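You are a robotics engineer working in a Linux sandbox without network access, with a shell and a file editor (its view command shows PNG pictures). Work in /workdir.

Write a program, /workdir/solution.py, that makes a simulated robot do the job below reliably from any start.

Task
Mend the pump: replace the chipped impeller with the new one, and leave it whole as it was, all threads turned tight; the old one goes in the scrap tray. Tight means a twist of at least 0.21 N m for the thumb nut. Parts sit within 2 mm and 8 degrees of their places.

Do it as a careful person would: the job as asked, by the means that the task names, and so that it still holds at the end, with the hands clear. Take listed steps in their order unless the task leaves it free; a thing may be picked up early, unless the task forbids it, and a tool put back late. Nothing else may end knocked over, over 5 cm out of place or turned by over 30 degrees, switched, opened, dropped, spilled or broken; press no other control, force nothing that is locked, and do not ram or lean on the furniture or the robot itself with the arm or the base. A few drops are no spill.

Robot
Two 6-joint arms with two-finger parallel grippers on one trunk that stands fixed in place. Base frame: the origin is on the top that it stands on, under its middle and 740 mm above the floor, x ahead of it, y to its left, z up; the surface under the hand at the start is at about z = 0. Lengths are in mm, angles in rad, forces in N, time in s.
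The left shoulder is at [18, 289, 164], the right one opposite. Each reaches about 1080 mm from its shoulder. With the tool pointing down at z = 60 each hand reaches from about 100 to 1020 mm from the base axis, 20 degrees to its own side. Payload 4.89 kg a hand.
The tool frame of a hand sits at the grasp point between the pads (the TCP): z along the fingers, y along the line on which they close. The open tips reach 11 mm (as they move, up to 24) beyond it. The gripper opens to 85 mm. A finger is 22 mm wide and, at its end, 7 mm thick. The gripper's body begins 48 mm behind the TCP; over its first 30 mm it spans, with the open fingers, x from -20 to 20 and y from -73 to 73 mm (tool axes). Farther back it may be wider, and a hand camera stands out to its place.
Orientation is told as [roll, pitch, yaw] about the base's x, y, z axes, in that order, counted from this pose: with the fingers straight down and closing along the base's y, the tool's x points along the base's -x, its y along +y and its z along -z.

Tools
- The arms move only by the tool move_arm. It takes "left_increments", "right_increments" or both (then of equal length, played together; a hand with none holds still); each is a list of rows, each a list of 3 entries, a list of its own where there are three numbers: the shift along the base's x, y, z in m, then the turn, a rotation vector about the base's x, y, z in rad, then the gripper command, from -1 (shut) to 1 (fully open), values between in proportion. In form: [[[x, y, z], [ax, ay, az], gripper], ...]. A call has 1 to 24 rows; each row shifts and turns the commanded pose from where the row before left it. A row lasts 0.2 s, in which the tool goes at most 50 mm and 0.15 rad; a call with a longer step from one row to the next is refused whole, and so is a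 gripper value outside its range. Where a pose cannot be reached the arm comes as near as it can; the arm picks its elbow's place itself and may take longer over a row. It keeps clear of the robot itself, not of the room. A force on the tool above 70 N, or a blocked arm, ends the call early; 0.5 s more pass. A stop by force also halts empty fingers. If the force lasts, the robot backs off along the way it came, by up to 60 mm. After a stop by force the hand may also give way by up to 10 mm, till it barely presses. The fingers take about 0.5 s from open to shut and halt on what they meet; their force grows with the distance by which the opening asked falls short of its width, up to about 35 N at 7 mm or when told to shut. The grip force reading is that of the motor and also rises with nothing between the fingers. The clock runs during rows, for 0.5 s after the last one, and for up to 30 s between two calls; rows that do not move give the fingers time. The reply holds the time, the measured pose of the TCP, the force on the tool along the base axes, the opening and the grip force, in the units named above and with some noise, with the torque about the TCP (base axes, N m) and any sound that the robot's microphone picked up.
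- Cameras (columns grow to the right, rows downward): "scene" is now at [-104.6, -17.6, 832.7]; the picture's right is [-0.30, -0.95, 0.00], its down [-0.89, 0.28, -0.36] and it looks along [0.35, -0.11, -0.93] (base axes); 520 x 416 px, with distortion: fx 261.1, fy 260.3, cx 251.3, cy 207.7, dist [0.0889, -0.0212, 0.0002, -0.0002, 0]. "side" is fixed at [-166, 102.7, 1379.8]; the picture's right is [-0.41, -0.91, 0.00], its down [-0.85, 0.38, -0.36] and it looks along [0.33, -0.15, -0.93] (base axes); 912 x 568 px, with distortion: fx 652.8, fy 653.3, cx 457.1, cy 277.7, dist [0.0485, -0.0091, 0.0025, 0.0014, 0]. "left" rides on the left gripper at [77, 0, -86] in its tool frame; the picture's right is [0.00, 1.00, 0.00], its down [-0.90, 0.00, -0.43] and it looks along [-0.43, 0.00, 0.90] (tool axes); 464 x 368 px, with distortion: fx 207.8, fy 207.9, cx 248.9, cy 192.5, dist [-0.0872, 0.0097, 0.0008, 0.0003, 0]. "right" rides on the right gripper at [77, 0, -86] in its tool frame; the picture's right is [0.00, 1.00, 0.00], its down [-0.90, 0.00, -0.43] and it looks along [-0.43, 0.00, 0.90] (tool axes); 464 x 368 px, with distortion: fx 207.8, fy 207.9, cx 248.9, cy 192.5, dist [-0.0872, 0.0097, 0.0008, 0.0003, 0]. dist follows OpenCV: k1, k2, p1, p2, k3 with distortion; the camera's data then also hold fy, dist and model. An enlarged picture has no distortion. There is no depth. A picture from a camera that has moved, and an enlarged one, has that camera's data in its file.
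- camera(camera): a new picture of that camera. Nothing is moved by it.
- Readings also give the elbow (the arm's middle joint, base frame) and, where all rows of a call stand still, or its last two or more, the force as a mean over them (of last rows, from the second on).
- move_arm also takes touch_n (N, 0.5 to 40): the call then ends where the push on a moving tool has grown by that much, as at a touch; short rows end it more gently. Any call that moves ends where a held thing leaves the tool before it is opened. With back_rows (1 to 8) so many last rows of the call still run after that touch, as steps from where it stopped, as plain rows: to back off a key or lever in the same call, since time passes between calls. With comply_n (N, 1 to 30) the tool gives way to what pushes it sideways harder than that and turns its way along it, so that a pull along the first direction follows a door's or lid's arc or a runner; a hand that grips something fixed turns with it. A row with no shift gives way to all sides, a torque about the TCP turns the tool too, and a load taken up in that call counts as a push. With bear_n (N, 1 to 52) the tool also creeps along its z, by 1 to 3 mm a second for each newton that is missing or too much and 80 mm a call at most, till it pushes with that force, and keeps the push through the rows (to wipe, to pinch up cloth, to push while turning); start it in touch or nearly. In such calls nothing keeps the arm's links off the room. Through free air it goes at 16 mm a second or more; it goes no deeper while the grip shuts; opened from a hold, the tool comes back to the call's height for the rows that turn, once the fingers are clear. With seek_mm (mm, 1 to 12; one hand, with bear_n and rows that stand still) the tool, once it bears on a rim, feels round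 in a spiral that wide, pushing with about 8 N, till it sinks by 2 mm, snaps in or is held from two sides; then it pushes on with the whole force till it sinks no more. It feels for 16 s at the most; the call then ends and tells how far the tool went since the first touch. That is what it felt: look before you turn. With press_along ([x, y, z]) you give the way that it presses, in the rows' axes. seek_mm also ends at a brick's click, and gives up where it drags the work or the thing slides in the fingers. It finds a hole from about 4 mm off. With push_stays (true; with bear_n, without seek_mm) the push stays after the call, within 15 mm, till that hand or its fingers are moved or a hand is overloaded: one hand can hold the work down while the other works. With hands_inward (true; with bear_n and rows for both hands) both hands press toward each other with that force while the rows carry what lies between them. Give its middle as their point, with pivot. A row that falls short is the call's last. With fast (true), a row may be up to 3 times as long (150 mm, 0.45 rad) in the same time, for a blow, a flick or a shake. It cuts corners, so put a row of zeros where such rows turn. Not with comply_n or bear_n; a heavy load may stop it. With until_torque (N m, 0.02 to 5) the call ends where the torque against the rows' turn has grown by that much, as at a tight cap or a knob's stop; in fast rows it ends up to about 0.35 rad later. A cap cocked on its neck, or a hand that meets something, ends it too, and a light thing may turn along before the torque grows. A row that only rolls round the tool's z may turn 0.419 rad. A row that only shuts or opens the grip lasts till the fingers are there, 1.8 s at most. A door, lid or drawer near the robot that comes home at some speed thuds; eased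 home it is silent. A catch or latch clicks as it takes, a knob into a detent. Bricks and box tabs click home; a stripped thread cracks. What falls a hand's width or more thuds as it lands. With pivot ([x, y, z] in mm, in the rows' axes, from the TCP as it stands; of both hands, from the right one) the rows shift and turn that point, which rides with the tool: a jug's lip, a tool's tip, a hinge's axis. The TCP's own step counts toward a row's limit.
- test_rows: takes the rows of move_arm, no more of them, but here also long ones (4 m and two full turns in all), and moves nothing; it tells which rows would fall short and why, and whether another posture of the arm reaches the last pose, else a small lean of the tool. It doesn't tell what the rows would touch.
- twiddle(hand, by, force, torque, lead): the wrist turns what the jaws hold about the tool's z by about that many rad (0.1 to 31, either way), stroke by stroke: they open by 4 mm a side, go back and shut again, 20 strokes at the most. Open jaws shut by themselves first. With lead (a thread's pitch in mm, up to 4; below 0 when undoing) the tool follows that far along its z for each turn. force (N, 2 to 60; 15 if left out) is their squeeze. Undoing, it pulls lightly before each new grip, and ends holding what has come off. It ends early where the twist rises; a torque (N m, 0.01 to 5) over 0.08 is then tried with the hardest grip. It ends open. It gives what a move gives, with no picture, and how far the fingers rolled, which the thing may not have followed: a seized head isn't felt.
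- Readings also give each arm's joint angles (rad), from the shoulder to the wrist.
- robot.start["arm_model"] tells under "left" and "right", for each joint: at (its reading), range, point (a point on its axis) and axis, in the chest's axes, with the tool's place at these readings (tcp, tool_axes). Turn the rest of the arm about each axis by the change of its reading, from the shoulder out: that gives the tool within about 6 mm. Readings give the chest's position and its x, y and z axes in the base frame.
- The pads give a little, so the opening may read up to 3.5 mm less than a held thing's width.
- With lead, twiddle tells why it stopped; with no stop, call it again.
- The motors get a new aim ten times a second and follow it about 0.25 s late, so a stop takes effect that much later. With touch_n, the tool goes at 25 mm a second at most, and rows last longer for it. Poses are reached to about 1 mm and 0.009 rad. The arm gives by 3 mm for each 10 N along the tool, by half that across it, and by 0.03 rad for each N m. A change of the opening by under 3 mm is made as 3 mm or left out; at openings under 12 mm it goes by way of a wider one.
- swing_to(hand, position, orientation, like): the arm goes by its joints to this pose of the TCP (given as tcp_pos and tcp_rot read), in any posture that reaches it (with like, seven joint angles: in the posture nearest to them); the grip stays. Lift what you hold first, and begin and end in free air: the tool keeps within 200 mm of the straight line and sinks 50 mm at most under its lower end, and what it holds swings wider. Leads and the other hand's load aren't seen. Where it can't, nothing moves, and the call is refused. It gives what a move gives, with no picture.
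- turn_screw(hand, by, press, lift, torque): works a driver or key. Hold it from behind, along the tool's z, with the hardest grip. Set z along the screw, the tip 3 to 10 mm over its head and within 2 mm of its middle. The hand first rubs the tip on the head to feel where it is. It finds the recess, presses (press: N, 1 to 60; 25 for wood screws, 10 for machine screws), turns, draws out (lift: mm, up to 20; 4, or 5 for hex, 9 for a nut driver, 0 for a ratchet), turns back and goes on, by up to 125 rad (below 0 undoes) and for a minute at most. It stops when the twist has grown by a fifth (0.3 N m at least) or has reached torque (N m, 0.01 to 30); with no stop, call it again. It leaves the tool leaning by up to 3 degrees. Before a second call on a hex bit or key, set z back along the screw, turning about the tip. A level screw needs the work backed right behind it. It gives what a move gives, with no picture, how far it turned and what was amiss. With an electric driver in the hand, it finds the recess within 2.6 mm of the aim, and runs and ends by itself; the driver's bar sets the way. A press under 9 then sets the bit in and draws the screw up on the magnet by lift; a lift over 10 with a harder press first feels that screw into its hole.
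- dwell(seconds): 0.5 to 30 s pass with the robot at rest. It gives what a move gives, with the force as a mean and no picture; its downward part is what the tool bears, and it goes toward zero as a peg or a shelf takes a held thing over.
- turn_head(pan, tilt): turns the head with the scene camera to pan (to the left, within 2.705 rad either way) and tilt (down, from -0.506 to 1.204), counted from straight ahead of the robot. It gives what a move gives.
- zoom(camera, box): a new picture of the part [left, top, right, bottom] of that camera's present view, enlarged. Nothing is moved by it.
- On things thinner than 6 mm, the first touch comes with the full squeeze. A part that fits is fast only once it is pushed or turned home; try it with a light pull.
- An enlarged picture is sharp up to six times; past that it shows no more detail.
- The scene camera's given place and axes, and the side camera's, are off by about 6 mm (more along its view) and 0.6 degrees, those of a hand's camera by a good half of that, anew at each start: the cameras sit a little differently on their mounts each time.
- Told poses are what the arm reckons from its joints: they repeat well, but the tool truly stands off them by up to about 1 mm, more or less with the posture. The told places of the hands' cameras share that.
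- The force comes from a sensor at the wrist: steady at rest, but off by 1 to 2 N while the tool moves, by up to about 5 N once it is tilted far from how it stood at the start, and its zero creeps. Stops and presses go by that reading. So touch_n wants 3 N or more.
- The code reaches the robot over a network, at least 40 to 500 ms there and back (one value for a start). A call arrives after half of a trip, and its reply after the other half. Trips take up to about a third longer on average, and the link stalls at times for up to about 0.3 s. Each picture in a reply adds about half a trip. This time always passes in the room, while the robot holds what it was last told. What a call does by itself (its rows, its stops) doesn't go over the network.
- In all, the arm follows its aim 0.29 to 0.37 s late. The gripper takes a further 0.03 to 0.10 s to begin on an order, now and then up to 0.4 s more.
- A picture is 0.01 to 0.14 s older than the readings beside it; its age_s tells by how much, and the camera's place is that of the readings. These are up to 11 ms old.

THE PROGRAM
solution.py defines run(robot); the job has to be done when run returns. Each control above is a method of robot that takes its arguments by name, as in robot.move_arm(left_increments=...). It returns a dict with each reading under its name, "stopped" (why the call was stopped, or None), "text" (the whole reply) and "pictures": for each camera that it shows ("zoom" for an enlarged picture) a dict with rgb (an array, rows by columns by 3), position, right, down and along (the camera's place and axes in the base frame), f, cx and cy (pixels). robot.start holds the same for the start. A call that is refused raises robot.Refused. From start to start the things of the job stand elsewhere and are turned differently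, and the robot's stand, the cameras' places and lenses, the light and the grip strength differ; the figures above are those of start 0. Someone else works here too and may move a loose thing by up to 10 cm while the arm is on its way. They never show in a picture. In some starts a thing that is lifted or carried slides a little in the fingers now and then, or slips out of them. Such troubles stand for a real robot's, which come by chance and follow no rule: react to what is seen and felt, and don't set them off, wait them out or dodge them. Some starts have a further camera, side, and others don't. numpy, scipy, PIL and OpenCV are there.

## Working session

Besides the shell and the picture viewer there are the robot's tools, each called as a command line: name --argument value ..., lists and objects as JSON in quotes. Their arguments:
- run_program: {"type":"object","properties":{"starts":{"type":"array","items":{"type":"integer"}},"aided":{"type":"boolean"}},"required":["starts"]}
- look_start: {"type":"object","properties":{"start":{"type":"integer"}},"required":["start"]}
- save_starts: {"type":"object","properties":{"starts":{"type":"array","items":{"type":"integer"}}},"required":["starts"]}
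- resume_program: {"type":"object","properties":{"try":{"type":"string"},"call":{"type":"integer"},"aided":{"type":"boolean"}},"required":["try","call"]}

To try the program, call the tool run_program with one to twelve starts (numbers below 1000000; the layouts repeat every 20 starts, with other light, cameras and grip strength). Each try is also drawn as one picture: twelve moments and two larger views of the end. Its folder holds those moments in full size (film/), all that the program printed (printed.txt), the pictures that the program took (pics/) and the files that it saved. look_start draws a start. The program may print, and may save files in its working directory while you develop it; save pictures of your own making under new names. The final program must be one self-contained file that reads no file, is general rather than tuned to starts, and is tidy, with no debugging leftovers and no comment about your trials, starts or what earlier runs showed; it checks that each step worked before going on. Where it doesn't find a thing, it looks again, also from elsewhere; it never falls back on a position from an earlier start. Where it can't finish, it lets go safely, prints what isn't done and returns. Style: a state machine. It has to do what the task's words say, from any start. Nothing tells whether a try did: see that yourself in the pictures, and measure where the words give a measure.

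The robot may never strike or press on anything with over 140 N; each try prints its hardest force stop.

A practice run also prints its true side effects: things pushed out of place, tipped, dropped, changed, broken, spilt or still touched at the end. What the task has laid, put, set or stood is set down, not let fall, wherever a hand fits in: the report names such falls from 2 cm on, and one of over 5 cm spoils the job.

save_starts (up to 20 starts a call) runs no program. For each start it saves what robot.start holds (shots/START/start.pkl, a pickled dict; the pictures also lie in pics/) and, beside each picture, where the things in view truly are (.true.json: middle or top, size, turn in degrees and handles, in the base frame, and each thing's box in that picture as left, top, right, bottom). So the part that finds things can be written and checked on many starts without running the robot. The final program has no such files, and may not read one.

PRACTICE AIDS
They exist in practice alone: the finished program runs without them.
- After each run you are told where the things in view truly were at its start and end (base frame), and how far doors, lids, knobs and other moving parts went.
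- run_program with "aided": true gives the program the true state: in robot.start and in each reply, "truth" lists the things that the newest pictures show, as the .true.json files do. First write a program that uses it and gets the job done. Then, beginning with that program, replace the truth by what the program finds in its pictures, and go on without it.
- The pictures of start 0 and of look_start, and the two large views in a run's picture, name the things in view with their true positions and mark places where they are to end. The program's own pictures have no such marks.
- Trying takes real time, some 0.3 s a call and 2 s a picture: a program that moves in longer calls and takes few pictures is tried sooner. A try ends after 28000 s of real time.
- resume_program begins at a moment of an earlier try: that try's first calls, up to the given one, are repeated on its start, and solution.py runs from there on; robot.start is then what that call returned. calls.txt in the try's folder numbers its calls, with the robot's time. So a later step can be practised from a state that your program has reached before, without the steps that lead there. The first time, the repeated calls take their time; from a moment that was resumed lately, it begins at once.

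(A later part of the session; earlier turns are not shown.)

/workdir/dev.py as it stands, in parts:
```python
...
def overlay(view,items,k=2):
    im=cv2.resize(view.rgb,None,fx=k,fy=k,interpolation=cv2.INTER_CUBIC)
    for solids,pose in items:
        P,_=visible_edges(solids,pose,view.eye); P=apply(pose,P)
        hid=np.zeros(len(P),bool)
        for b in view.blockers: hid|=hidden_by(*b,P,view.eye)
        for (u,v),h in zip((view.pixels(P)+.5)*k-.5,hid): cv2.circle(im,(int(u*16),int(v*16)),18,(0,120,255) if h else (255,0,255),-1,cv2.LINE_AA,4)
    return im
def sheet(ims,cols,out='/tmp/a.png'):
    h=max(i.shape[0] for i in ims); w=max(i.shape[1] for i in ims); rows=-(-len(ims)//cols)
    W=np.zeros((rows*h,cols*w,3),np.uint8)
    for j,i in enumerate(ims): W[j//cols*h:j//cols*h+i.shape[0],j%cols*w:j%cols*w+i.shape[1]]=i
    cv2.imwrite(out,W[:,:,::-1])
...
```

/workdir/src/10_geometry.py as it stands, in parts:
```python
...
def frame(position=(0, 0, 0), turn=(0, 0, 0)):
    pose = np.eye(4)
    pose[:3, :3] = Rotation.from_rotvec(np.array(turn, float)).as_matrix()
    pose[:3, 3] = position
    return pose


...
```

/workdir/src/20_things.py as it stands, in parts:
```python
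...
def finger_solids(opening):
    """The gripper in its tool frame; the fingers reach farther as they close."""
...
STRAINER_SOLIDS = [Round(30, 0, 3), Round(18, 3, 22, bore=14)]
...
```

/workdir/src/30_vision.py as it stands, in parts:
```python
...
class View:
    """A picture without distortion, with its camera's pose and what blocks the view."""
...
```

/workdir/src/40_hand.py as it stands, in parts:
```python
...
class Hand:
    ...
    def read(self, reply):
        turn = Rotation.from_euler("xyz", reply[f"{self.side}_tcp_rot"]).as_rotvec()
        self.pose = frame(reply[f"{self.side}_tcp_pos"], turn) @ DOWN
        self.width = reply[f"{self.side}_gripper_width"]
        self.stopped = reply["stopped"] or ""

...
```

```bash
cd /workdir && cat src/40_hand.py src/50_eye.py src/90_dev.py dev.py
```

```text
# ---------------------------------------------------------------------------
# An arm
# ---------------------------------------------------------------------------

FULL_OPENING = 85.0
MOST_ROWS = 24
WRIST = (0, 0, -242)  # the wrist's middle in the tool frame
UPPER_ARM, FOREARM, WRIST_AHEAD, WRIST_ASIDE = 425, 392, 100, 133
ROLL_LIMIT = 2.85


class Trouble(Exception):
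    """A step did not go as it should."""


class Hand:
    """One arm. Rows add to the commanded pose, which is followed here as the aim."""

    def __init__(self, robot, side):
        self.robot, self.side = robot, side
        self.base = np.add(robot.start["chest position"], robot.start["arm_model"][side]["point"][0])
        self.read(robot.start)
        self.aim, self.opening = self.pose, FULL_OPENING

    def read(self, reply):
        turn = Rotation.from_euler("xyz", reply[f"{self.side}_tcp_rot"]).as_rotvec()
        self.pose = frame(reply[f"{self.side}_tcp_pos"], turn) @ DOWN
        self.width = reply[f"{self.side}_gripper_width"]
        self.stopped = reply["stopped"] or ""

    @property
    def holding(self):
        return self.opening == 0 and self.width > 4

    def heading_at(self, pose):
        x, y = apply(pose, WRIST)[:2] - self.base[:2]
        aside = math.asin(min(1, WRIST_ASIDE / math.hypot(x, y)))
        return math.atan2(y, x) + (aside if self.side == "left" else -aside)

    def roll_at(self, pose):
        """The angle of the last joint at a pose."""
        heading = self.heading_at(pose)
        zero = np.cross(pose[:3, 2], (math.sin(heading), -math.cos(heading), 0))
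        return math.atan2(-zero @ pose[:3, 1], zero @ pose[:3, 0])

    def elbow_out_at(self, pose):
        """How far the elbow would stand to the outer side of its shoulder."""
        heading = self.heading_at(pose)
        x, y, up = apply(pose, WRIST) - self.base
        ahead = x * math.cos(heading) + y * math.sin(heading) - WRIST_AHEAD
        span = math.hypot(ahead, up)
        bend = math.acos(np.clip((UPPER_ARM ** 2 + span ** 2 - FOREARM ** 2) / (2 * UPPER_ARM * span), -1, 1))
        return UPPER_ARM * math.sin(math.atan2(ahead, up) - bend) * math.sin(heading) * np.sign(self.base[1])

    def rolled(self, pose, roll):
        return pose @ frame(turn=(0, 0, roll - self.roll_at(pose)))

    def path(self, start, end, count):
        """Poses along a straight line, turning the way round that the last joint allows."""
        lean = Rotation.align_vectors([end[:3, 2]], [start[:3, 2]])[0].as_rotvec()
        first, last, poses = self.roll_at(start), self.roll_at(end), []
        for share in np.linspace(0, 1, count + 1):
            pose = frame(turn=share * lean) @ start
            pose[:3, 3] = start[:3, 3] + share * (end - start)[:3, 3]
            poses.append(self.rolled(pose, first + share * (last - first)))
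        return poses

    def rows(self, start, end, pace, swing):
        shift = (end - start)[:3, 3]
        count = 1 + int(max(np.linalg.norm(shift) / pace, abs(self.roll_at(end) - self.roll_at(start)) / 2))
        while True:
            poses = self.path(start, end, count)
            turns = [turn_of(b @ inverse(a)) for a, b in zip(poses, poses[1:])]
            if np.linalg.norm(turns, axis=1).max() <= swing:
                return [self.row(shift / count, turn) for turn in turns]
            count += 1

    def row(self, shift=(0, 0, 0), turn=(0, 0, 0)):
        return [[float(v) / 1000 for v in shift], [float(v) for v in turn],
                float(2 * self.opening / FULL_OPENING - 1)]

    def play(self, rows, **options):
        for first in range(0, len(rows), MOST_ROWS):
            part = {f"{self.side}_increments": rows[first:first + MOST_ROWS]}
            self.read(self.robot.move_arm(**part, **options))
            if self.stopped:
                break

    def move(self, pose, pace=45, swing=0.14, rest=0, **options):
        """Goes to a pose at so many mm and rad a row; tells whether nothing stopped it."""
        start = self.aim
        self.play(self.rows(start, pose, pace, swing) + [self.row()] * rest, **options)
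        self.aim = pose
        if self.stopped and "touch_n" in options:
            way = pose[:3, 3] - start[:3, 3]
            self.aim = frame(way * ((self.pose - pose)[:3, 3] @ way) / max(way @ way, 1e-9)) @ pose
        elif self.stopped:
            self.aim = self.pose
        return not self.stopped

    def fly(self, pose):
        """Moves through free air, where the readings also keep the aim true."""
        for _ in range(2):
            if not self.move(pose, swing=0.35, rest=1, fast=True):
                raise Trouble(self.stopped)
            error = inverse(self.aim) @ self.pose
            if np.linalg.norm(error[:3, 3]) < 3 and np.linalg.norm(turn_of(error)) < 0.025:
                self.aim = self.aim @ frame(0.25 * error[:3, 3], 0.25 * turn_of(error))
                return
            self.aim = self.pose
        raise Trouble("the arm falls short of where it is sent")

    def feel(self, pose, pace=2.5, force=3):
        """Creeps towards a pose; tells whether it met something."""
        return not self.move(pose, pace, touch_n=force)

    def press(self, force, rows, **options):
        self.play([self.row()] * rows, bear_n=force, press_along=[0, 0, -1], **options)
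        self.aim = self.pose

    def grip(self, opening):
        self.opening = min(opening, FULL_OPENING)
        self.play([self.row()])

    def reaches(self, *poses):
        rows = [row for start, end in zip((self.aim, *poses), poses) for row in self.rows(start, end, 1000, 2)]
        reply = self.robot.test_rows(**{f"{self.side}_increments": rows})
        return "fall short" not in reply["text"]


class Eye:
    """A hand's camera, with the correction for how it really sits on its mount."""

    def __init__(self, hand):
        self.hand, self.correction = hand, np.eye(4)
        self.lens = hand.robot.start["pictures"][hand.side]
        self.mount = inverse(hand.pose) @ told_pose(self.lens)

    def view(self, picture, things):
        return View(picture, self.correction, [(finger_solids(self.hand.width), self.hand.pose), *things])

    def wide(self, things=()):
        return self.view(self.hand.robot.camera(camera=self.hand.side)["pictures"][self.hand.side], things)

    def zoom(self, point, radius, things=()):
        x, y, z = apply(inverse(self.hand.pose @ self.mount @ self.correction), point)
        size = np.array(self.lens["rgb"].shape[1::-1])
        half = size * np.clip(self.lens["f"] * radius / z / size[1], 1 / 12, 1 / 2)
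        middle = np.array([self.lens["cx"], self.lens["cy"]]) + self.lens["f"] * np.array([x, y]) / z
        middle = np.clip(middle, half, size - half)
        box = [int(v) for v in (*(middle - half), *(middle + half))]
        return self.view(self.hand.robot.zoom(camera=self.hand.side, box=box)["pictures"]["zoom"], things)




# ======================= development only =======================
import pickle, time
np.set_printoptions(precision=2, suppress=True, linewidth=200)
LOG = open('log.txt', 'w'); REC = []; TRUTH = {}
def log(*a): print(*a, file=LOG, flush=True)
def ps(P): return '[%.1f %.1f %.1f y%.1f t%.1f]' % (*P[:3, 3], math.degrees(yaw_of(P)), math.degrees(tilt_of(P)))
class Spy:
    def __init__(s, robot): s._r = robot; s.n = 0; s.start = robot.start; s.Refused = robot.Refused; s.t = 0
    def __getattr__(s, name):
        def call(**kw):
            s.n += 1; r = getattr(s._r, name)(**kw)
            opts = {k: v for k, v in kw.items() if 'increments' not in k and k not in ('fast', 'press_along', 'camera', 'hand')}
            if 'right_tcp_pos' in r and name not in ('test_rows',):
                s.t = r['t']
                extra = {k: v for k, v in r.items() if not k.startswith(('left', 'right', 'chest', 'head', 'stopped')) and k not in ('t', 'text', 'truth', 'pictures')}
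                rest = [l for l in r['text'].split('\n') if not l.startswith(('left', 'right', 'chest', 'head', 't:')) and 'changed by as much' not in l]
                log('   ', s.n, name[:4], 't%.0f' % r['t'], len(kw.get('right_increments', ())), opts or '', r['right_tcp_pos'], r['right_tcp_rot'], 'F', r['right_wrist_force'], 'Tz', r['right_wrist_torque'][2], 'w', r['right_gripper_width'], r['right_grip_force'], 'TOUCH' * ('changed by as much' in r['text']), ' | '.join(rest)[:300])
            elif name == 'test_rows':
                if 'fall short' in r['text']: log('   ', s.n, 'test', r['text'][:160].replace('\n', ' '))
            else:
                s.pic = list(r['pictures'].values())[0]; s.truth = r.get('truth') or []; log('   ', s.n, name)
            return r
        return call
_recognise = recognise
def recognise(view, solids, guesses, spread, *a, **k):
    t0 = time.process_time(); pose, share = _recognise(view, solids, guesses, spread, *a, **k)
    name = JOB.part.name.replace('right ', '').replace('left ', '')
    T = [t for t in SPY.truth if name in t['name'] and 'centre' in t]; tr = ''
    if T and solids is not WHOLE_PUMP:
        t = min(T, key=lambda t: np.linalg.norm(t['centre'] - pose[:3, 3])); tr = 'TRUE err %s z%s y%s t%s' % (apply(pose, (0, 0, t['size'][2] / 2)) - t['centre'], t['foot_top_z'][0], t['yaw'], t['tilt'])
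    log('  SEE', SPY.n, name, ps(pose), 'share %.2f' % share, 'guess', ps(guesses[0]), len(guesses), '%.1fs' % (time.process_time() - t0), tr)
    pic = dict(SPY.pic); pic['rgb'] = cv2.imencode('.png', np.asarray(pic['rgb'], np.uint8))[1].tobytes()
    REC.append(dict(n=SPY.n, pic=pic, correction=JOB.eye.correction, tool=JOB.hand.pose, width=JOB.hand.width, part=JOB.part.name, pump=JOB.pump, pose=pose, share=share, guesses=guesses, spread=spread, truth=SPY.truth, whole=solids is WHOLE_PUMP, wood=JOB.wood))
    return pose, share
def traced(name):
    f = getattr(Job, name)
    def g(self):
        log(name.upper(), *((self.part.name, self.goal.name) if self.steps else ()), 'att', self.attempts)
        try: r = f(self)
        except (Trouble, SPY.Refused) as e: log('!!! TROUBLE', e); print('@%d t%.0f' % (SPY.n, SPY.t), end=' '); raise
        if name == 'calibrate': log('  CAL', ps(self.pump), self.eye.correction[:3, 3], 1000 * turn_of(self.eye.correction))
        return r
    setattr(Job, name, g)
for st in State:
    if st is not State.END: traced(st.name.lower())
def run(robot):
    global JOB, SPY
    SPY = Spy(robot); JOB = Job(SPY)
    try: JOB.run()
    finally: pickle.dump(REC, open('rec.pkl', 'wb'))
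import glob,json,pickle,numpy as np,cv2
np.set_printoptions(precision=3,suppress=True,linewidth=200)
for f in sorted(glob.glob('/workdir/src/[1-8]*.py')): exec(compile(open(f).read(),f,'exec'))
def loadpic(p):
    d=json.load(open(p.replace('.png','.json'))); d={k:(np.array(v) if isinstance(v,list) else v) for k,v in d.items()}
    d['rgb']=cv2.imread(p)[:,:,::-1].copy(); return d
def overlay(view,items,k=2):
    im=cv2.resize(view.rgb,None,fx=k,fy=k,interpolation=cv2.INTER_CUBIC)
    for solids,pose in items:
        P,_=visible_edges(solids,pose,view.eye); P=apply(pose,P)
        hid=np.zeros(len(P),bool)
        for b in view.blockers: hid|=hidden_by(*b,P,view.eye)
        for (u,v),h in zip((view.pixels(P)+.5)*k-.5,hid): cv2.circle(im,(int(u*16),int(v*16)),18,(0,120,255) if h else (255,0,255),-1,cv2.LINE_AA,4)
    return im
def sheet(ims,cols,out='/tmp/a.png'):
    h=max(i.shape[0] for i in ims); w=max(i.shape[1] for i in ims); rows=-(-len(ims)//cols)
    W=np.zeros((rows*h,cols*w,3),np.uint8)
    for j,i in enumerate(ims): W[j//cols*h:j//cols*h+i.shape[0],j%cols*w:j%cols*w+i.shape[1]]=i
    cv2.imwrite(out,W[:,:,::-1])
def owner(solids,P):
    """index of the solid on whose edge each point lies"""
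    d=[]
    for s in solids:
        if isinstance(s,Round):
            r=np.linalg.norm(P[:,:2]-s.at,axis=1); e=np.abs(r-s.radius)
            if len(s.rims)>2: e=np.minimum(e,np.abs(r-np.linalg.norm(s.rims[2][0][0,:2]-s.at)))
            d.append(e+np.maximum(0,np.maximum(s.low-P[:,2],P[:,2]-s.high)))
        else: d.append(np.maximum(0,np.maximum(s.low-P,P-s.high)).sum(1)+1e-4)
    return np.argmin(d,0)
def morph(A,B,P,own):
    Q=P.copy()
    for i,(a,b) in enumerate(zip(A,B)):
        m=own==i
        if isinstance(a,Round):
            d=P[m,:2]-a.at; r=np.linalg.norm(d,axis=1,keepdims=True); k=np.full_like(r,b.radius/a.radius)
            if len(a.rims)>2: k[r<a.radius-.1]=np.linalg.norm(b.rims[2][0][0,:2]-b.at)/np.linalg.norm(a.rims[2][0][0,:2]-a.at)
            Q[m,:2]=b.at+d*k; Q[m,2]=b.low+(P[m,2]-a.low)*(b.high-b.low)/(a.high-a.low)
        else: Q[m]=b.low+(P[m]-a.low)*(b.high-b.low)/(a.high-a.low)
    return Q
def fit_dims(build,d0,sights,spread,reaches=(2,1.5,1,.7,.5),dprior=.5):
    n=len(spread); v=np.r_[np.zeros(n),list(d0.values())]; v0=v.copy(); keys=list(d0); sp=np.r_[spread,np.ones(len(keys))*dprior]
    for reach in reaches:
        A=build(**dict(zip(keys,v[n:]))); M=[view.match(A,pose,reach) for view,pose in sights(v[:n])]; own=[owner(A,m.points) for m in M]
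        def res(v,split=False):
            B=build(**dict(zip(keys,v[n:]))); r=[]
            for m,o,(view,pose) in zip(M,own,sights(v[:n])):
                r.append(np.sum((view.pixels(apply(pose,morph(A,B,m.points,o)))-m.targets)*m.across,1)/m.scale)
            return r if split else np.concatenate(r)
        for _ in range(2):
            w=np.concatenate([m.trust for m in M])/np.sqrt(1+(3*res(v)/reach)**2)
            v=least_squares(lambda u:np.r_[w*res(u),.5*(u-v0)/sp],v,x_scale=sp,method='lm').x
    print(v[:n],{k:round(float(x),2) for k,x in zip(keys,v[n:])},'med',[round(float(np.median(np.abs(r))),2) for r in res(v,True)])
    return v[:n],build(**dict(zip(keys,v[n:])))
```

```bash
cd /workdir && cat src/60_job.py
```

```text
# ---------------------------------------------------------------------------
# The job
# ---------------------------------------------------------------------------

CRUISE, HIGH = 195, 370  # TCP heights that clear the pump and the leaflet with a part in hand
PAD = 15  # how far beyond the TCP the pads hold a part
PLAY = 16  # how much wider than a part the fingers open
ELBOW_ROOM = 100  # a wall may stand close beside the arm
LEAD = 1.0  # of the nuts' thread
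STROKE_RISE = LEAD * ROLL_LIMIT / math.pi
TIGHT = 0.3  # N m
VIEWPOINTS = [tool_at((260, 30), 400, 0), tool_at((340, -110), 400, 0), tool_at((320, 200), HIGH, 0),
              tool_at((330, 60), 400, math.pi), tool_at((200, -60), 400, math.pi / 2)]
EIGHTHS = [k * math.pi / 4 for k in (0, 1, -1, 2, -2, 3, -3, 4)]
PITCHES = (0, 0.25, -0.25, 0.5, -0.5)

# How far a part may be from its guess (shifts, turns) when it stands, is on its seat, or is held.
STANDING_SPREAD = (5, 5, 0.05, 0.001, 0.001, 0.2)
SEATED_SPREAD = (0.1, 0.3, 5, 0.01, 0.01, 0.2)
HELD_SPREAD = (5, 5, 2, 0.002, 0.1, 0.1)


class State(Enum):
    SURVEY = auto()
    CALIBRATE = auto()
    LOCATE = auto()
    GRASP = auto()
    UNSCREW = auto()
    LIFT = auto()
    SET_DOWN = auto()
    SEAT = auto()
    PRESS_HOME = auto()
    TIGHTEN = auto()
    RECOVER = auto()
    LEAVE = auto()
    END = auto()


def leaning(pose, yaw, pitch, distance):
    """A tool that points at a frame's origin from a distance, from above but for its pitch."""
    return pose @ frame(turn=(0, 0, yaw)) @ frame(turn=(0, pitch, 0)) @ frame((0, 0, distance)) @ DOWN


def at_least(pose, z):
    return raised(pose, max(0, z - pose[2, 3]))


def clearance(points, things):
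    return min(solid.distance(apply(inverse(pose), points)).min() for solids, pose in things for solid in solids)


class Job:
    """The state machine: each state is the method of its name, and returns the next state."""

    def __init__(self, robot):
        self.robot = robot
        self.hand, self.idle_hand = Hand(robot, "right"), Hand(robot, "left")
        self.eye = Eye(self.hand)
        self.pump = self.tray = self.leaflet = self.wood = None
        self.held = None  # the pose of the part in the tool frame
        nuts = [Part(f"{side} thumb nut", NUT, frame((0, y, NUT_SEAT))) for side, y in zip(("right", "left"), STUDS)]
        cover = Part("cover", COVER, frame((0, 0, COVER_SEAT)))
        strainer = Part("strainer", STRAINER, frame((0, 0, STRAINER_SEAT)))
        old = Part("chipped impeller", OLD_IMPELLER, frame((0, 0, IMPELLER_SEAT)))
        self.spare = Part("new impeller", NEW_IMPELLER, old.seat, Place.UNKNOWN, fast=False)
        self.parts = [*nuts, cover, strainer, old, self.spare]
        self.steps = ([(part, Place.BENCH) for part in (self.spare, *nuts, cover, strainer)] + [(old, Place.TRAY)]
                      + [(part, Place.PUMP) for part in (self.spare, strainer, cover, *nuts)])
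        self.attempts = 0

    def run(self):
        state = State.SURVEY
        while state is not State.END:
            try:
                state = getattr(self, state.name.lower())()
            except (Trouble, self.robot.Refused) as trouble:
                print(f"{state.name}: {trouble}")
                self.attempts += 1
                state = State.END if state is State.LEAVE else State.RECOVER
            if self.attempts > 10 and state is not State.END:
                state = State.LEAVE
        for part, goal in self.steps:
            print(f"Not done: the {part.name} is still to be put {goal.value}.")

    @property
    def part(self):
        return self.steps[0][0]

    @property
    def goal(self):
        return self.steps[0][1]

    # --- Moving about -------------------------------------------------------

    def things(self, *ignoring):
        """All that is known to stand about, as (solids, pose)."""
        things = [(PUMP_BODY, self.pump), (TRAY_WALLS, self.tray), (LEAFLET_TENT, self.leaflet), (MAST, frame()),
                  (ARM_FOOT, standing(self.hand.base)), (ARM_FOOT, standing(self.idle_hand.base))]
        things += [(part.kind.solids, part.pose) for part in self.parts if part not in ignoring]
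        return [thing for thing in things if thing[1] is not None]

    def choose(self, poses, opening):
        """The first of these tool poses that is roomy and in reach, or else the least cramped."""
        hand, things = self.hand, self.things(self.part)
        points = wireframe(finger_solids(opening) + HAND_CAMERA)
        cramped = []
        for pose in poses:
            above = at_least(pose, CRUISE)
            if abs(hand.roll_at(pose)) <= ROLL_LIMIT and hand.elbow_out_at(above) < ELBOW_ROOM:
                room = clearance(apply(pose, points), things)
                if room < 15:
                    cramped.append((room, above, pose))
                elif hand.reaches(above, pose):
                    return pose
        for room, above, pose in sorted(cramped, key=lambda option: -option[0]):
            if room > 0 and hand.reaches(above, pose):
                return pose
        raise Trouble(f"there is no way to get the hand there for the {self.part.name}")

    def travel(self, pose):
        """Up, across and down to a pose."""
        hand = self.hand
        points = wireframe(finger_solids(FULL_OPENING) + HAND_CAMERA + [Round(65, 0, 60)] * hand.holding)
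        for level in (CRUISE, HIGH):
            start, end = at_least(hand.aim, level), at_least(pose, level)
            if self.leaflet is not None and all(clearance(apply(step, points), [(LEAFLET_TENT, self.leaflet)]) > 10
                                                for step in hand.path(start, end, 8)):
                break
        for waypoint in (start, end, pose):
            if not np.allclose(inverse(hand.aim) @ waypoint, np.eye(4), atol=np.array([0.01, 0.01, 0.01, 1])):
                holding = hand.holding
                hand.fly(waypoint)
                if holding and not hand.holding:
                    raise Trouble(f"the {self.part.name} slipped out of the fingers")

    def hover_over(self, spot):
        spot = standing(spot)
        self.travel(self.choose((leaning(spot, yaw, pitch, CRUISE / math.cos(pitch))
                                 for pitch in PITCHES for yaw in EIGHTHS), FULL_OPENING))

    # --- Looking ------------------------------------------------------------

    def overviews(self):
        """Wide views of the bench from one place after another, with their colours."""
        for viewpoint in VIEWPOINTS:
            self.travel(viewpoint)
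            view = self.eye.wide()
            if self.wood is None:
                self.wood = np.median(view.tone[:view.size[1] // 2].reshape(-1, 3), axis=0)
            masks = colour_masks(view, self.wood)
            leaflet, tray = find_large(view, masks, LEAFLET_LOOKS, 0.7), find_large(view, masks, TRAY_LOOKS, 1.6)
            self.leaflet = self.leaflet if leaflet is None else leaflet
            self.tray = self.tray if tray is None else tray
            yield view, masks

    def sight(self, spot):
        """Looks for the part from where the hand is, and tells whether it is about this spot."""
        part, kind = self.part, self.part.kind
        seat, turned = self.pump @ part.seat, 0 if part.pose is None else yaw_of(part.pose)
        yaws = turned + np.arange(-kind.period / 2, kind.period / 2 + 1e-6, 2.5 / kind.radius)
        if apart(spot, seat[:3, 3]) < 10:
            place, spread, search = Place.PUMP, SEATED_SPREAD, 0
            guesses = [standing(seat[:3, 3], seat[2, 3] + rise, yaw_of(seat)) for rise in range(0, 16, 3)]
            view = self.eye.zoom(apply(seat, (0, 0, 15)), kind.radius + 15)
        else:
            in_tray = np.all(np.abs(apply(inverse(self.tray), spot)[:2]) < (60, 50))
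            place, spread, search = Place.TRAY if in_tray else Place.BENCH, STANDING_SPREAD, 14
            guesses = [standing(spot, TRAY_FLOOR * in_tray, yaw) for yaw in yaws]
            view = self.eye.zoom((*spot[:2], 15), kind.radius + 25, self.things(part))
        pose, share = recognise(view, kind.solids, guesses, spread, search)
        if share < 0.5:
            return False
        if not kind.period:
            pose = pose @ frame(turn=(0, 0, turned - yaw_of(pose)))
        part.pose, part.place = pose, place
        return True

    def check_hold(self):
        """Measures how the part now sits in the fingers."""
        kind, believed = self.part.kind, self.hand.pose @ self.held
        pads = self.hand.pose @ frame((0, 0, PAD))
        guesses = [pads @ frame(turn=(0, pitch, 0)) @ inverse(pads) @ believed @ frame(turn=(0, 0, spin))
                   for pitch in (0, -0.15, 0.15, -0.3, 0.3) for spin in ((0, -0.1, 0.1) if kind.period else (0,))]
        view = self.eye.zoom(apply(believed, (0, 0, 15)), kind.radius + 12)
        pose, share = recognise(view, kind.solids, guesses, HELD_SPREAD, 8)
        if share < 0.4:
            raise Trouble(f"cannot see how the {self.part.name} sits in the fingers")
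        if not kind.period:
            pose = pose @ frame(turn=(0, 0, yaw_of(believed) - yaw_of(pose)))
        points = wireframe(kind.solids)
        moved = np.linalg.norm(view.pixels(apply(pose, points)) - view.pixels(apply(believed, points)), axis=1)
        if kind.period or moved.mean() > 0.6 * view.scale(believed[:3, 3]):
            self.held = inverse(self.hand.pose) @ pose

    # --- States -------------------------------------------------------------

    def survey(self):
        """Swings the idle arm away and finds the pump, the tray and the leaflet."""
        idle = self.idle_hand
        for bearing in (0.5, 1.3, 2.1):
            pose = idle.rolled(standing(idle.base, 0, bearing) @ tool_at((430, 0), 560, 0), 0)
            if idle.aim[2, 3] < 550 or idle.heading_at(pose) > idle.heading_at(idle.aim) + 0.1:
                idle.fly(pose)
        for view, masks in self.overviews():
            if self.leaflet is not None and self.tray is not None:
                view.blockers += [(LEAFLET_TENT, self.leaflet)]
                self.pump = find_large(view, masks, PUMP_LOOKS, 1.6)
                if self.pump is not None:
                    return State.CALIBRATE
        raise Trouble("cannot find all of pump, tray and leaflet")

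    def calibrate(self):
        """Views of the pump from several sides give its pose and the camera's true place together."""
        views = []
        for yaw in (math.pi, math.pi / 2, 0):
            self.travel(self.choose((self.pump @ tool_at((0, 0), 175, yaw + more) for more in (0, 0.5, -0.5)),
                                    FULL_OPENING))
            views.append(self.eye.zoom(apply(self.pump, (0, 0, 80)), 70))

        def sights(values):
            for view in views:
                view.pose = view.told @ frame(values[:3], values[3:6])
                yield view, WHOLE_PUMP, rough @ standing(values[6:8], 0, values[8])

        guesses = [self.pump @ frame(turn=(0, 0, yaw)) for yaw in np.linspace(-0.08, 0.08, 5)]
        apparent = [recognise(view, WHOLE_PUMP, guesses, (5, 5, 5, 0.01, 0.01, 0.1), 16)[0] for view in views[::2]]
        rough = standing(np.mean([apply(pose, (0, 0, 90)) for pose in apparent], axis=0), 0, yaw_of(apparent[1]))
        values, share = fit_edges(sights, (4, 4, 5, 0.01, 0.01, 0.01, 3, 3, 0.03), (7, 5, 3, 2, 1.2, 0.7, 0.7))
        if share < 0.6:
            raise Trouble("the close views do not show the pump as expected")
        self.eye.correction = frame(values[:3], values[3:6])
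        self.pump = rough @ standing(values[6:8], 0, values[8])
        for part in self.parts:
            if part.place is Place.PUMP:
                part.pose = self.pump @ part.seat
        return State.LOCATE

    def locate(self):
        """Finds the part of the present step, and decides from its place what it needs next."""
        part = self.part
        self.hand.opening = FULL_OPENING
        if not any(self.hover_over(spot) or self.sight(spot) for spot in self.likely_spots()):
            raise Trouble(f"cannot find the {part.name}")
        if part.place is not self.goal:
            self.attempts += 1
            return State.UNSCREW if part.kind is NUT and part.place is Place.PUMP else State.GRASP
        if part.place is Place.PUMP and part.kind.rest and not part.fast:
            return State.TIGHTEN if part.kind is NUT else State.PRESS_HOME
        self.steps.pop(0)
        self.attempts = 0
        return State.LOCATE if self.steps else State.LEAVE

    def likely_spots(self):
        if self.part.pose is not None:
            yield self.part.pose[:3, 3]
        for view, masks in self.overviews():
            view.blockers += self.things(self.part)
            yield from find_small(view, masks, self.part.kind.looks)

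    def close_on_part(self):
        self.hand.grip(0)
        if abs(self.hand.width - self.part.kind.width) > 3.5:
            raise Trouble(f"the fingers missed the {self.part.name}")
        self.held = inverse(self.hand.pose) @ self.part.pose
        self.held[1, 3] = 0

    def grasp(self):
        hand, part, kind = self.hand, self.part, self.part.kind
        yaws = sorted(EIGHTHS, key=lambda yaw: abs(wrap(yaw + yaw_of(part.pose)))
                      + 5 * abs(wrap(yaw, kind.period or math.pi / 2)))
        pads = part.pose @ frame((0, 0, kind.grip - PAD))
        if part.place is Place.PUMP:
            pads = standing(pads[:3, 3], pads[2, 3], yaw_of(pads))
        hand.opening = kind.width + PLAY
        pose = self.choose((leaning(pads, yaw, pitch, PAD) for pitch in PITCHES for yaw in yaws), hand.opening)
        self.travel(raised(pose, 30))
        if part.place is not Place.PUMP:
            before = part.pose
            if not self.sight(before[:3, 3]):
                raise Trouble(f"the {part.name} is no longer where it was")
            pose = part.pose @ inverse(before) @ pose
            hand.fly(raised(pose, 26))
        if hand.feel(pose, pace=4, force=4):
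            raise Trouble(f"the fingers met something on the way to the {part.name}")
        self.close_on_part()
        return State.LIFT

    def reach_nut(self, roll):
        hand, nut = self.hand, self.part
        pose = hand.rolled(tool_at((self.pump @ nut.seat)[:3, 3], nut.pose[2, 3] + NUT.grip, 0), roll)
        hand.opening = NUT.width + 9
        self.travel(raised(pose, 16))
        if hand.feel(pose, pace=4, force=4):
            raise Trouble(f"the fingers met something on the way to the {nut.name}")
        return pose

    def stroke(self, pose, roll, **options):
        return self.hand.move(self.hand.rolled(pose, roll), swing=0.41, **options)

    def unscrew(self):
        """Turns the nut by strokes of the wrist until a light pull lifts it."""
        hand = self.hand
        pose = self.reach_nut(ROLL_LIMIT)
        self.part.fast = False
        for _ in range(14):
            self.close_on_part()
            pose, self.part.pose = raised(pose, STROKE_RISE), raised(self.part.pose, STROKE_RISE)
            self.stroke(pose, -ROLL_LIMIT)
            if self.part.pose[2, 3] > NUT_SEAT + NUT.rest - 0.3:
                if not hand.feel(raised(hand.aim, 6), pace=1.5, force=4):
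                    self.held = frame((0, 0, NUT.grip)) @ DOWN
                    return State.LIFT
                self.stroke(pose, -ROLL_LIMIT)
            hand.grip(NUT.width + 9)
            self.stroke(pose, ROLL_LIMIT)
        raise Trouble(f"the {self.part.name} does not come off")

    def lift(self):
        hand, part = self.hand, self.part
        part.place, part.fast = Place.UNKNOWN, False
        if not hand.move(raised(hand.aim, 28), pace=4) or not hand.holding:
            raise Trouble(f"the {part.name} did not come along")
        return State.SEAT if self.goal is Place.PUMP else State.SET_DOWN

    def free_spots(self):
        """Places on the bench with room round them, those near the pump first."""
        spots = grid(np.arange(120, 461, 20), np.arange(-240, 281, 20), [4.0])
        for solids, pose in self.things(self.part):
            room = np.min([solid.distance(apply(inverse(pose), spots)) for solid in solids], axis=0)
            spots = spots[room > self.part.kind.radius + 40]
        return sorted(spots, key=lambda spot: apart(spot, self.pump[:3, 3]))

    def let_go(self):
        self.part.pose = self.hand.pose @ self.held
        self.hand.grip(self.part.kind.width + (9 if self.part.kind is NUT else PLAY))
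        self.travel(at_least(self.hand.aim, CRUISE))

    def set_down(self):
        hand, part = self.hand, self.part
        if self.goal is Place.TRAY:
            self.hover_over(self.tray[:3, 3])
            view = self.eye.wide([(part.kind.solids, hand.pose @ self.held)])
            self.tray = find_large(view, colour_masks(view, self.wood), TRAY_LOOKS, 1.6)
            if self.tray is None and not any(self.tray is not None for _ in self.overviews()):
                raise Trouble("cannot find the scrap tray")
            spots, floor, pitches = [self.tray[:3, 3]], TRAY_FLOOR, PITCHES
        else:
            spots, floor, pitches = self.free_spots(), 0, (0,)
        upright = frame(turn=(0, 0, -yaw_of(inverse(self.held)))) @ inverse(self.held)
        pose = self.choose((standing(spot, floor + part.kind.radius * abs(math.sin(pitch)), yaw)
                            @ frame(turn=(0, pitch, 0)) @ upright
                            for spot in spots for pitch in pitches for yaw in EIGHTHS), part.kind.width + PLAY)
        target = pose @ self.held
        self.travel(raised(pose, 30))
        self.check_hold()
        pose = target @ inverse(self.held)
        hand.fly(raised(pose, 25))
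        if not hand.feel(raised(pose, -6)) or hand.pose[2, 3] > pose[2, 3] + 3:
            raise Trouble(f"the {part.name} did not touch down where it should")
        self.let_go()
        return State.LOCATE

    def seat(self):
        hand, part, kind = self.hand, self.part, self.part.kind
        seat = self.pump @ part.seat
        targets = [seat @ frame(turn=(0, 0, yaw)) for yaw in EIGHTHS if abs(wrap(yaw, kind.period or 1e-3)) < 0.01]
        targets = [target for target in targets if abs(hand.roll_at(target @ inverse(self.held))) < ROLL_LIMIT - 0.1]
        target = targets[0]
        if kind.rest:
            target = min(targets, key=lambda target: abs(yaw_of(target @ inverse(self.held))))
        self.travel(raised(target, kind.entry + 18) @ inverse(self.held))
        self.check_hold()
        pose = target @ inverse(self.held)
        hand.fly(raised(pose, kind.entry + 6))
        hand.feel(raised(pose, kind.rest - 4), pace=2)
        if kind is NEW_IMPELLER:
            hand.press(30, 6, seek_mm=3)
        elif hand.pose[2, 3] > pose[2, 3] + kind.rest + 2:
            hand.press(8, 4, seek_mm=3)
        if hand.pose[2, 3] > pose[2, 3] + min(kind.rest, 6) + 2:
            raise Trouble(f"the {part.name} does not go onto its seat")
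        self.let_go()
        return State.LOCATE

    def press_home(self):
        """Presses the impeller's hub down with the shut fingers."""
        hand, part = self.hand, self.part
        pose = self.pump @ part.seat @ tool_at((0, 0), 30 + 23, 0)
        hand.grip(0)
        self.travel(raised(pose, 18))
        hand.feel(raised(pose, -4))
        hand.press(50, 12)
        hand.move(raised(pose, 10), pace=5)
        hand.feel(raised(pose, -4))
        part.fast = True
        self.travel(at_least(hand.aim, CRUISE))
        return State.LOCATE

    def tighten(self):
        """Runs the nut down by strokes of the wrist, then turns it to its torque."""
        hand, nut = self.hand, self.part
        pose = self.reach_nut(-ROLL_LIMIT)
        for _ in range(14):
            self.close_on_part()
            pose = at_least(raised(pose, -STROKE_RISE), NUT_SEAT + NUT.grip - 1)
            if not self.stroke(pose, ROLL_LIMIT, until_torque=0.15):
                break
            hand.grip(NUT.width + 9)
            self.stroke(pose, -ROLL_LIMIT)
        else:
            raise Trouble(f"the {nut.name} does not take its thread")
        hand.grip(NUT.width + 9)
        hand.fly(hand.rolled(tool_at(pose[:3, 3], NUT_SEAT + NUT.grip, 0), 0))
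        hand.read(self.robot.twiddle(hand=hand.side, by=1.5, force=30, torque=TIGHT, lead=LEAD))
        hand.aim = hand.pose
        nut.fast = "torque asked" in hand.stopped
        self.travel(at_least(hand.aim, CRUISE))
        if not nut.fast:
            raise Trouble(f"the {nut.name} did not reach its torque")
        return State.LOCATE

    def recover(self):
        hand = self.hand
        if self.parts[0].pose is None:
            return State.SURVEY
        if hand.holding and self.part.place is Place.UNKNOWN:
            return State.LIFT
        hand.grip(max(hand.width, self.part.kind.width) + 9)
        self.travel(at_least(hand.aim, CRUISE))
        return State.LOCATE

    def leave(self):
        self.travel(VIEWPOINTS[0])
        return State.END


def run(robot):
    Job(robot).run()
```

```bash
cd /workdir && mkdir -p data/r015 && for s in 0 1; do cp runs/015_start$s/rec.pkl data/r015/rec$s.pkl; cp runs/015_start$s/log.txt data/r015/log$s.txt; done; ls runs/015_start0 runs/015_start0/pics | head -70; grep -v "^    " runs/015_start0/log.txt | head -70
```

```text
runs/015_start0:
calls.txt
film
film.png
log.txt
pics
printed.txt
rec.pkl
solution.py

runs/015_start0/pics:
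000_left.json
000_left.png
000_right.json
000_right.png
000_scene.json
000_scene.png
000_side.json
000_side.png
007_right.json
007_right.png
012_zoom.json
012_zoom.png
018_zoom.json
018_zoom.png
023_zoom.json
023_zoom.png
027_right.json
027_right.png
030_right.json
030_right.png
034_zoom.json
034_zoom.png
037_zoom.json
037_zoom.png
085_zoom.json
085_zoom.png
094_zoom.json
094_zoom.png
097_zoom.json
097_zoom.png
143_zoom.json
143_zoom.png
150_zoom.json
150_zoom.png
154_zoom.json
154_zoom.png
166_zoom.json
166_zoom.png
172_zoom.json
172_zoom.png
176_zoom.json
176_zoom.png
178_right.json
178_right.png
180_right.json
180_right.png
182_right.json
182_right.png
185_right.json
185_right.png
187_right.json
187_right.png
191_zoom.json
191_zoom.png
193_right.json
193_right.png
196_right.json
196_right.png
198_right.json
SURVEY new impeller BENCH att 0
CALIBRATE new impeller BENCH att 0
  SEE 19 new impeller [268.6 24.2 -1.2 y9.6 t0.6] share 0.47 guess [256.9 26.1 0.0 y0.1 t0.0] 5 0.5s 
  SEE 19 new impeller [259.2 27.6 -2.8 y5.6 t0.1] share 0.91 guess [256.9 26.1 0.0 y0.1 t0.0] 5 0.5s 
  CAL [261.5 26.3 0.0 y5.5 t0.0] [-1.06  3.05 -1.56] [-1.33 -2.14  0.53]
LOCATE new impeller BENCH att 0
  SEE 27 new impeller [124.6 156.0 -0.0 y-27.6 t0.0] share 0.99 guess [128.0 144.0 0.0 y-45.0 t0.0] 14 0.2s TRUE err [-0.39 -0.04 -0.5 ] z0.0 y-28.0 t0
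LOCATE right thumb nut BENCH att 0
  SEE 30 thumb nut [266.7 -27.5 89.9 y5.5 t0.1] share 0.96 guess [266.7 -27.5 90.0 y5.5 t0.0] 6 0.1s TRUE err [ 0.65 -0.45 -0.14] z90.0 y-85.0 t0
UNSCREW right thumb nut BENCH att 1
LIFT right thumb nut BENCH att 1
SET_DOWN right thumb nut BENCH att 1
  SEE 67 thumb nut [140.6 39.5 28.3 y-134.7 t0.4] share 0.87 guess [139.8 39.6 29.9 y-134.9 t0.2] 5 0.1s TRUE err [0.47 0.5  1.26] z27.0 y57.0 t0
LOCATE right thumb nut BENCH att 1
  SEE 74 thumb nut [140.1 39.5 0.0 y-134.8 t0.0] share 0.99 guess [140.5 40.0 0.0 y-134.9 t0.0] 1 0.1s TRUE err [ 0.11 -0.5   0.  ] z0.0 y57.0 t0
LOCATE left thumb nut BENCH att 0
  SEE 77 thumb nut [256.3 80.3 90.4 y2.2 t0.1] share 0.96 guess [256.3 80.0 90.0 y5.5 t0.0] 6 0.1s TRUE err [0.26 0.29 0.44] z90.0 y-85.0 t0
UNSCREW left thumb nut BENCH att 1
LIFT left thumb nut BENCH att 1
SET_DOWN left thumb nut BENCH att 1
  SEE 115 thumb nut [160.6 -61.3 30.3 y45.1 t0.4] share 0.93 guess [160.6 -60.5 30.2 y45.2 t0.1] 5 0.1s TRUE err [-0.37 -1.21  0.31] z30.0 y-131.0 t0
LOCATE left thumb nut BENCH att 1
  SEE 122 thumb nut [160.1 -60.0 0.0 y45.2 t0.0] share 0.97 guess [160.0 -60.4 0.0 y45.2 t0.0] 1 0.1s TRUE err [0.13 0.02 0.  ] z0.0 y-130.0 t0
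LOCATE cover BENCH att 0
  SEE 125 cover [261.4 26.2 84.3 y5.4 t0.3] share 0.84 guess [261.5 26.3 84.0 y5.5 t0.0] 6 0.2s TRUE err [ 0.53 -0.69  0.25] z84.0 y-85.0 t0
GRASP cover BENCH att 1
LIFT cover BENCH att 1
SET_DOWN cover BENCH att 1
  SEE 136 cover [280.8 219.7 29.5 y0.1 t0.2] share 0.89 guess [280.8 219.8 29.5 y0.1 t0.2] 15 0.3s TRUE err [-0.25 -0.38  0.48] z29.0 y-90.0 t0
LOCATE cover BENCH att 1
  SEE 142 cover [279.9 219.6 -0.0 y0.2 t0.0] share 0.84 guess [280.3 220.3 0.0 y-89.9 t0.0] 82 1.6s TRUE err [-0.12 -0.4  -0.  ] z0.0 y-90.0 t0
LOCATE strainer BENCH att 0
  SEE 145 strainer [261.6 25.9 82.5 y5.5 t0.7] share 0.46 guess [261.5 26.3 80.0 y5.5 t0.0] 6 0.6s TRUE err [ 0.42 -1.11  2.54] z80.0 y-85.0 t0
!!! TROUBLE cannot find the strainer
RECOVER strainer BENCH att 1
LOCATE strainer BENCH att 1
  SEE 159 strainer [261.5 25.9 82.8 y5.5 t0.6] share 0.41 guess [261.5 26.3 80.0 y5.5 t0.0] 6 0.7s TRUE err [ 0.42 -1.1   2.81] z80.0 y-85.0 t0
!!! TROUBLE cannot find the strainer
RECOVER strainer BENCH att 2
LOCATE strainer BENCH att 2
  SEE 173 strainer [261.5 26.1 83.1 y5.5 t0.4] share 0.42 guess [261.5 26.3 80.0 y5.5 t0.0] 6 0.6s TRUE err [ 0.4  -0.92  3.14] z80.0 y-85.0 t0
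!!! TROUBLE cannot find the strainer
RECOVER strainer BENCH att 3
LOCATE strainer BENCH att 3
  SEE 187 strainer [261.4 26.1 83.1 y5.5 t0.2] share 0.40 guess [261.5 26.3 80.0 y5.5 t0.0] 6 0.6s TRUE err [ 0.41 -0.86  3.08] z80.0 y-85.0 t0
!!! TROUBLE cannot find the strainer
RECOVER strainer BENCH att 4
LOCATE strainer BENCH att 4
  SEE 201 strainer [261.5 25.9 82.8 y5.5 t0.6] share 0.42 guess [261.5 26.3 80.0 y5.5 t0.0] 6 0.7s TRUE err [ 0.43 -1.12  2.76] z80.0 y-85.0 t0
!!! TROUBLE cannot find the strainer
RECOVER strainer BENCH att 5
LOCATE strainer BENCH att 5
  SEE 215 strainer [261.5 26.2 82.8 y5.5 t0.3] share 0.41 guess [261.5 26.3 80.0 y5.5 t0.0] 6 0.7s TRUE err [ 0.41 -0.84  2.85] z80.0 y-85.0 t0
!!! TROUBLE cannot find the strainer
RECOVER strainer BENCH att 6
LOCATE strainer BENCH att 6
  SEE 229 strainer [261.5 26.0 82.7 y5.5 t0.7] share 0.43 guess [261.5 26.3 80.0 y5.5 t0.0] 6 0.7s TRUE err [ 0.42 -1.04  2.7 ] z80.0 y-85.0 t0
!!! TROUBLE cannot find the strainer
RECOVER strainer BENCH att 7
LOCATE strainer BENCH att 7
  SEE 243 strainer [261.5 25.9 82.9 y5.5 t0.7] share 0.43 guess [261.5 26.3 80.0 y5.5 t0.0] 6 0.7s TRUE err [ 0.42 -1.08  2.92] z80.0 y-85.0 t0
!!! TROUBLE cannot find the strainer
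RECOVER strainer BENCH att 8
LOCATE strainer BENCH att 8
  SEE 257 strainer [261.6 25.9 82.5 y5.5 t0.7] share 0.40 guess [261.5 26.3 80.0 y5.5 t0.0] 6 0.6s TRUE err [ 0.43 -1.1   2.54] z80.0 y-85.0 t0
!!! TROUBLE cannot find the strainer
RECOVER strainer BENCH att 9
LOCATE strainer BENCH att 9
  SEE 271 strainer [261.6 25.9 82.8 y5.5 t0.7] share 0.42 guess [261.5 26.3 80.0 y5.5 t0.0] 6 0.6s TRUE err [ 0.42 -1.07  2.82] z80.0 y-85.0 t0
!!! TROUBLE cannot find the strainer
```

View /workdir/start0/pics/000_scene.png

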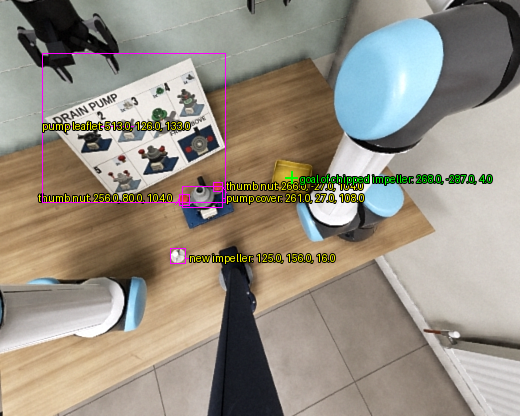

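```bash
cd /workdir && cat >> dev.py <<'E'

def recview(r,things=()):
    pic=dict(r['pic']); pic['rgb']=cv2.imdecode(np.frombuffer(pic['rgb'],np.uint8),1)
    return View(pic,r['correction'],[(finger_solids(r['width']),r['tool']),*things])
def recs(p): return pickle.load(open(p,'rb'))
E
cat > /tmp/t.py <<'E'
exec(open('/workdir/dev.py').read())
R=recs('data/r015/rec0.pkl')
r=[r for r in R if r['n']==145][0]
v=recview(r); print(v.rgb.shape); print([t for t in r['truth'] if 'strain' in t['name']])
seat=r['pump']@frame((0,0,80))
sheet([cv2.resize(v.rgb,None,fx=2,fy=2,interpolation=cv2.INTER_CUBIC),overlay(v,[(STRAINER_SOLIDS,seat)])],2)
E
python /tmp/t.py; ls data/009_start0 | head -80
```

```text
(374, 464, 3)
[{'name': 'fluff strainer', 'centre': [261.0, 27.0, 91.0], 'size': [60.0, 60.0, 22.0], 'yaw': -85.0, 'tilt': 0, 'foot_top_z': [80.0, 102.0]}]
185_right.json
185_right.png
186_zoom.json
186_zoom.png
187_scene.json
187_scene.png
190_right.json
190_right.png
191_zoom.json
191_zoom.png
193_right.json
193_right.png
194_zoom.json
194_zoom.png
198_right.json
198_right.png
199_zoom.json
199_zoom.png
200_scene.json
200_scene.png
204_right.json
204_right.png
205_zoom.json
205_zoom.png
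206_scene.json
206_scene.png
220_scene.json
220_scene.png
221_right.json
221_right.png
222_zoom.json
222_zoom.png
226_right.json
226_right.png
227_zoom.json
227_zoom.png
228_scene.json
228_scene.png
240_scene.json
240_scene.png
249_right.json
249_right.png
250_zoom.json
250_zoom.png
254_scene.json
254_scene.png
264_right.json
264_right.png
265_zoom.json
265_zoom.png
267_scene.json
267_scene.png
269_scene.json
269_scene.png
272_scene.json
272_scene.png
275_scene.json
275_scene.png
278_scene.json
278_scene.png
281_scene.json
281_scene.png
284_scene.json
284_scene.png
287_scene.json
287_scene.png
290_scene.json
290_scene.png
307_scene.json
307_scene.png
```

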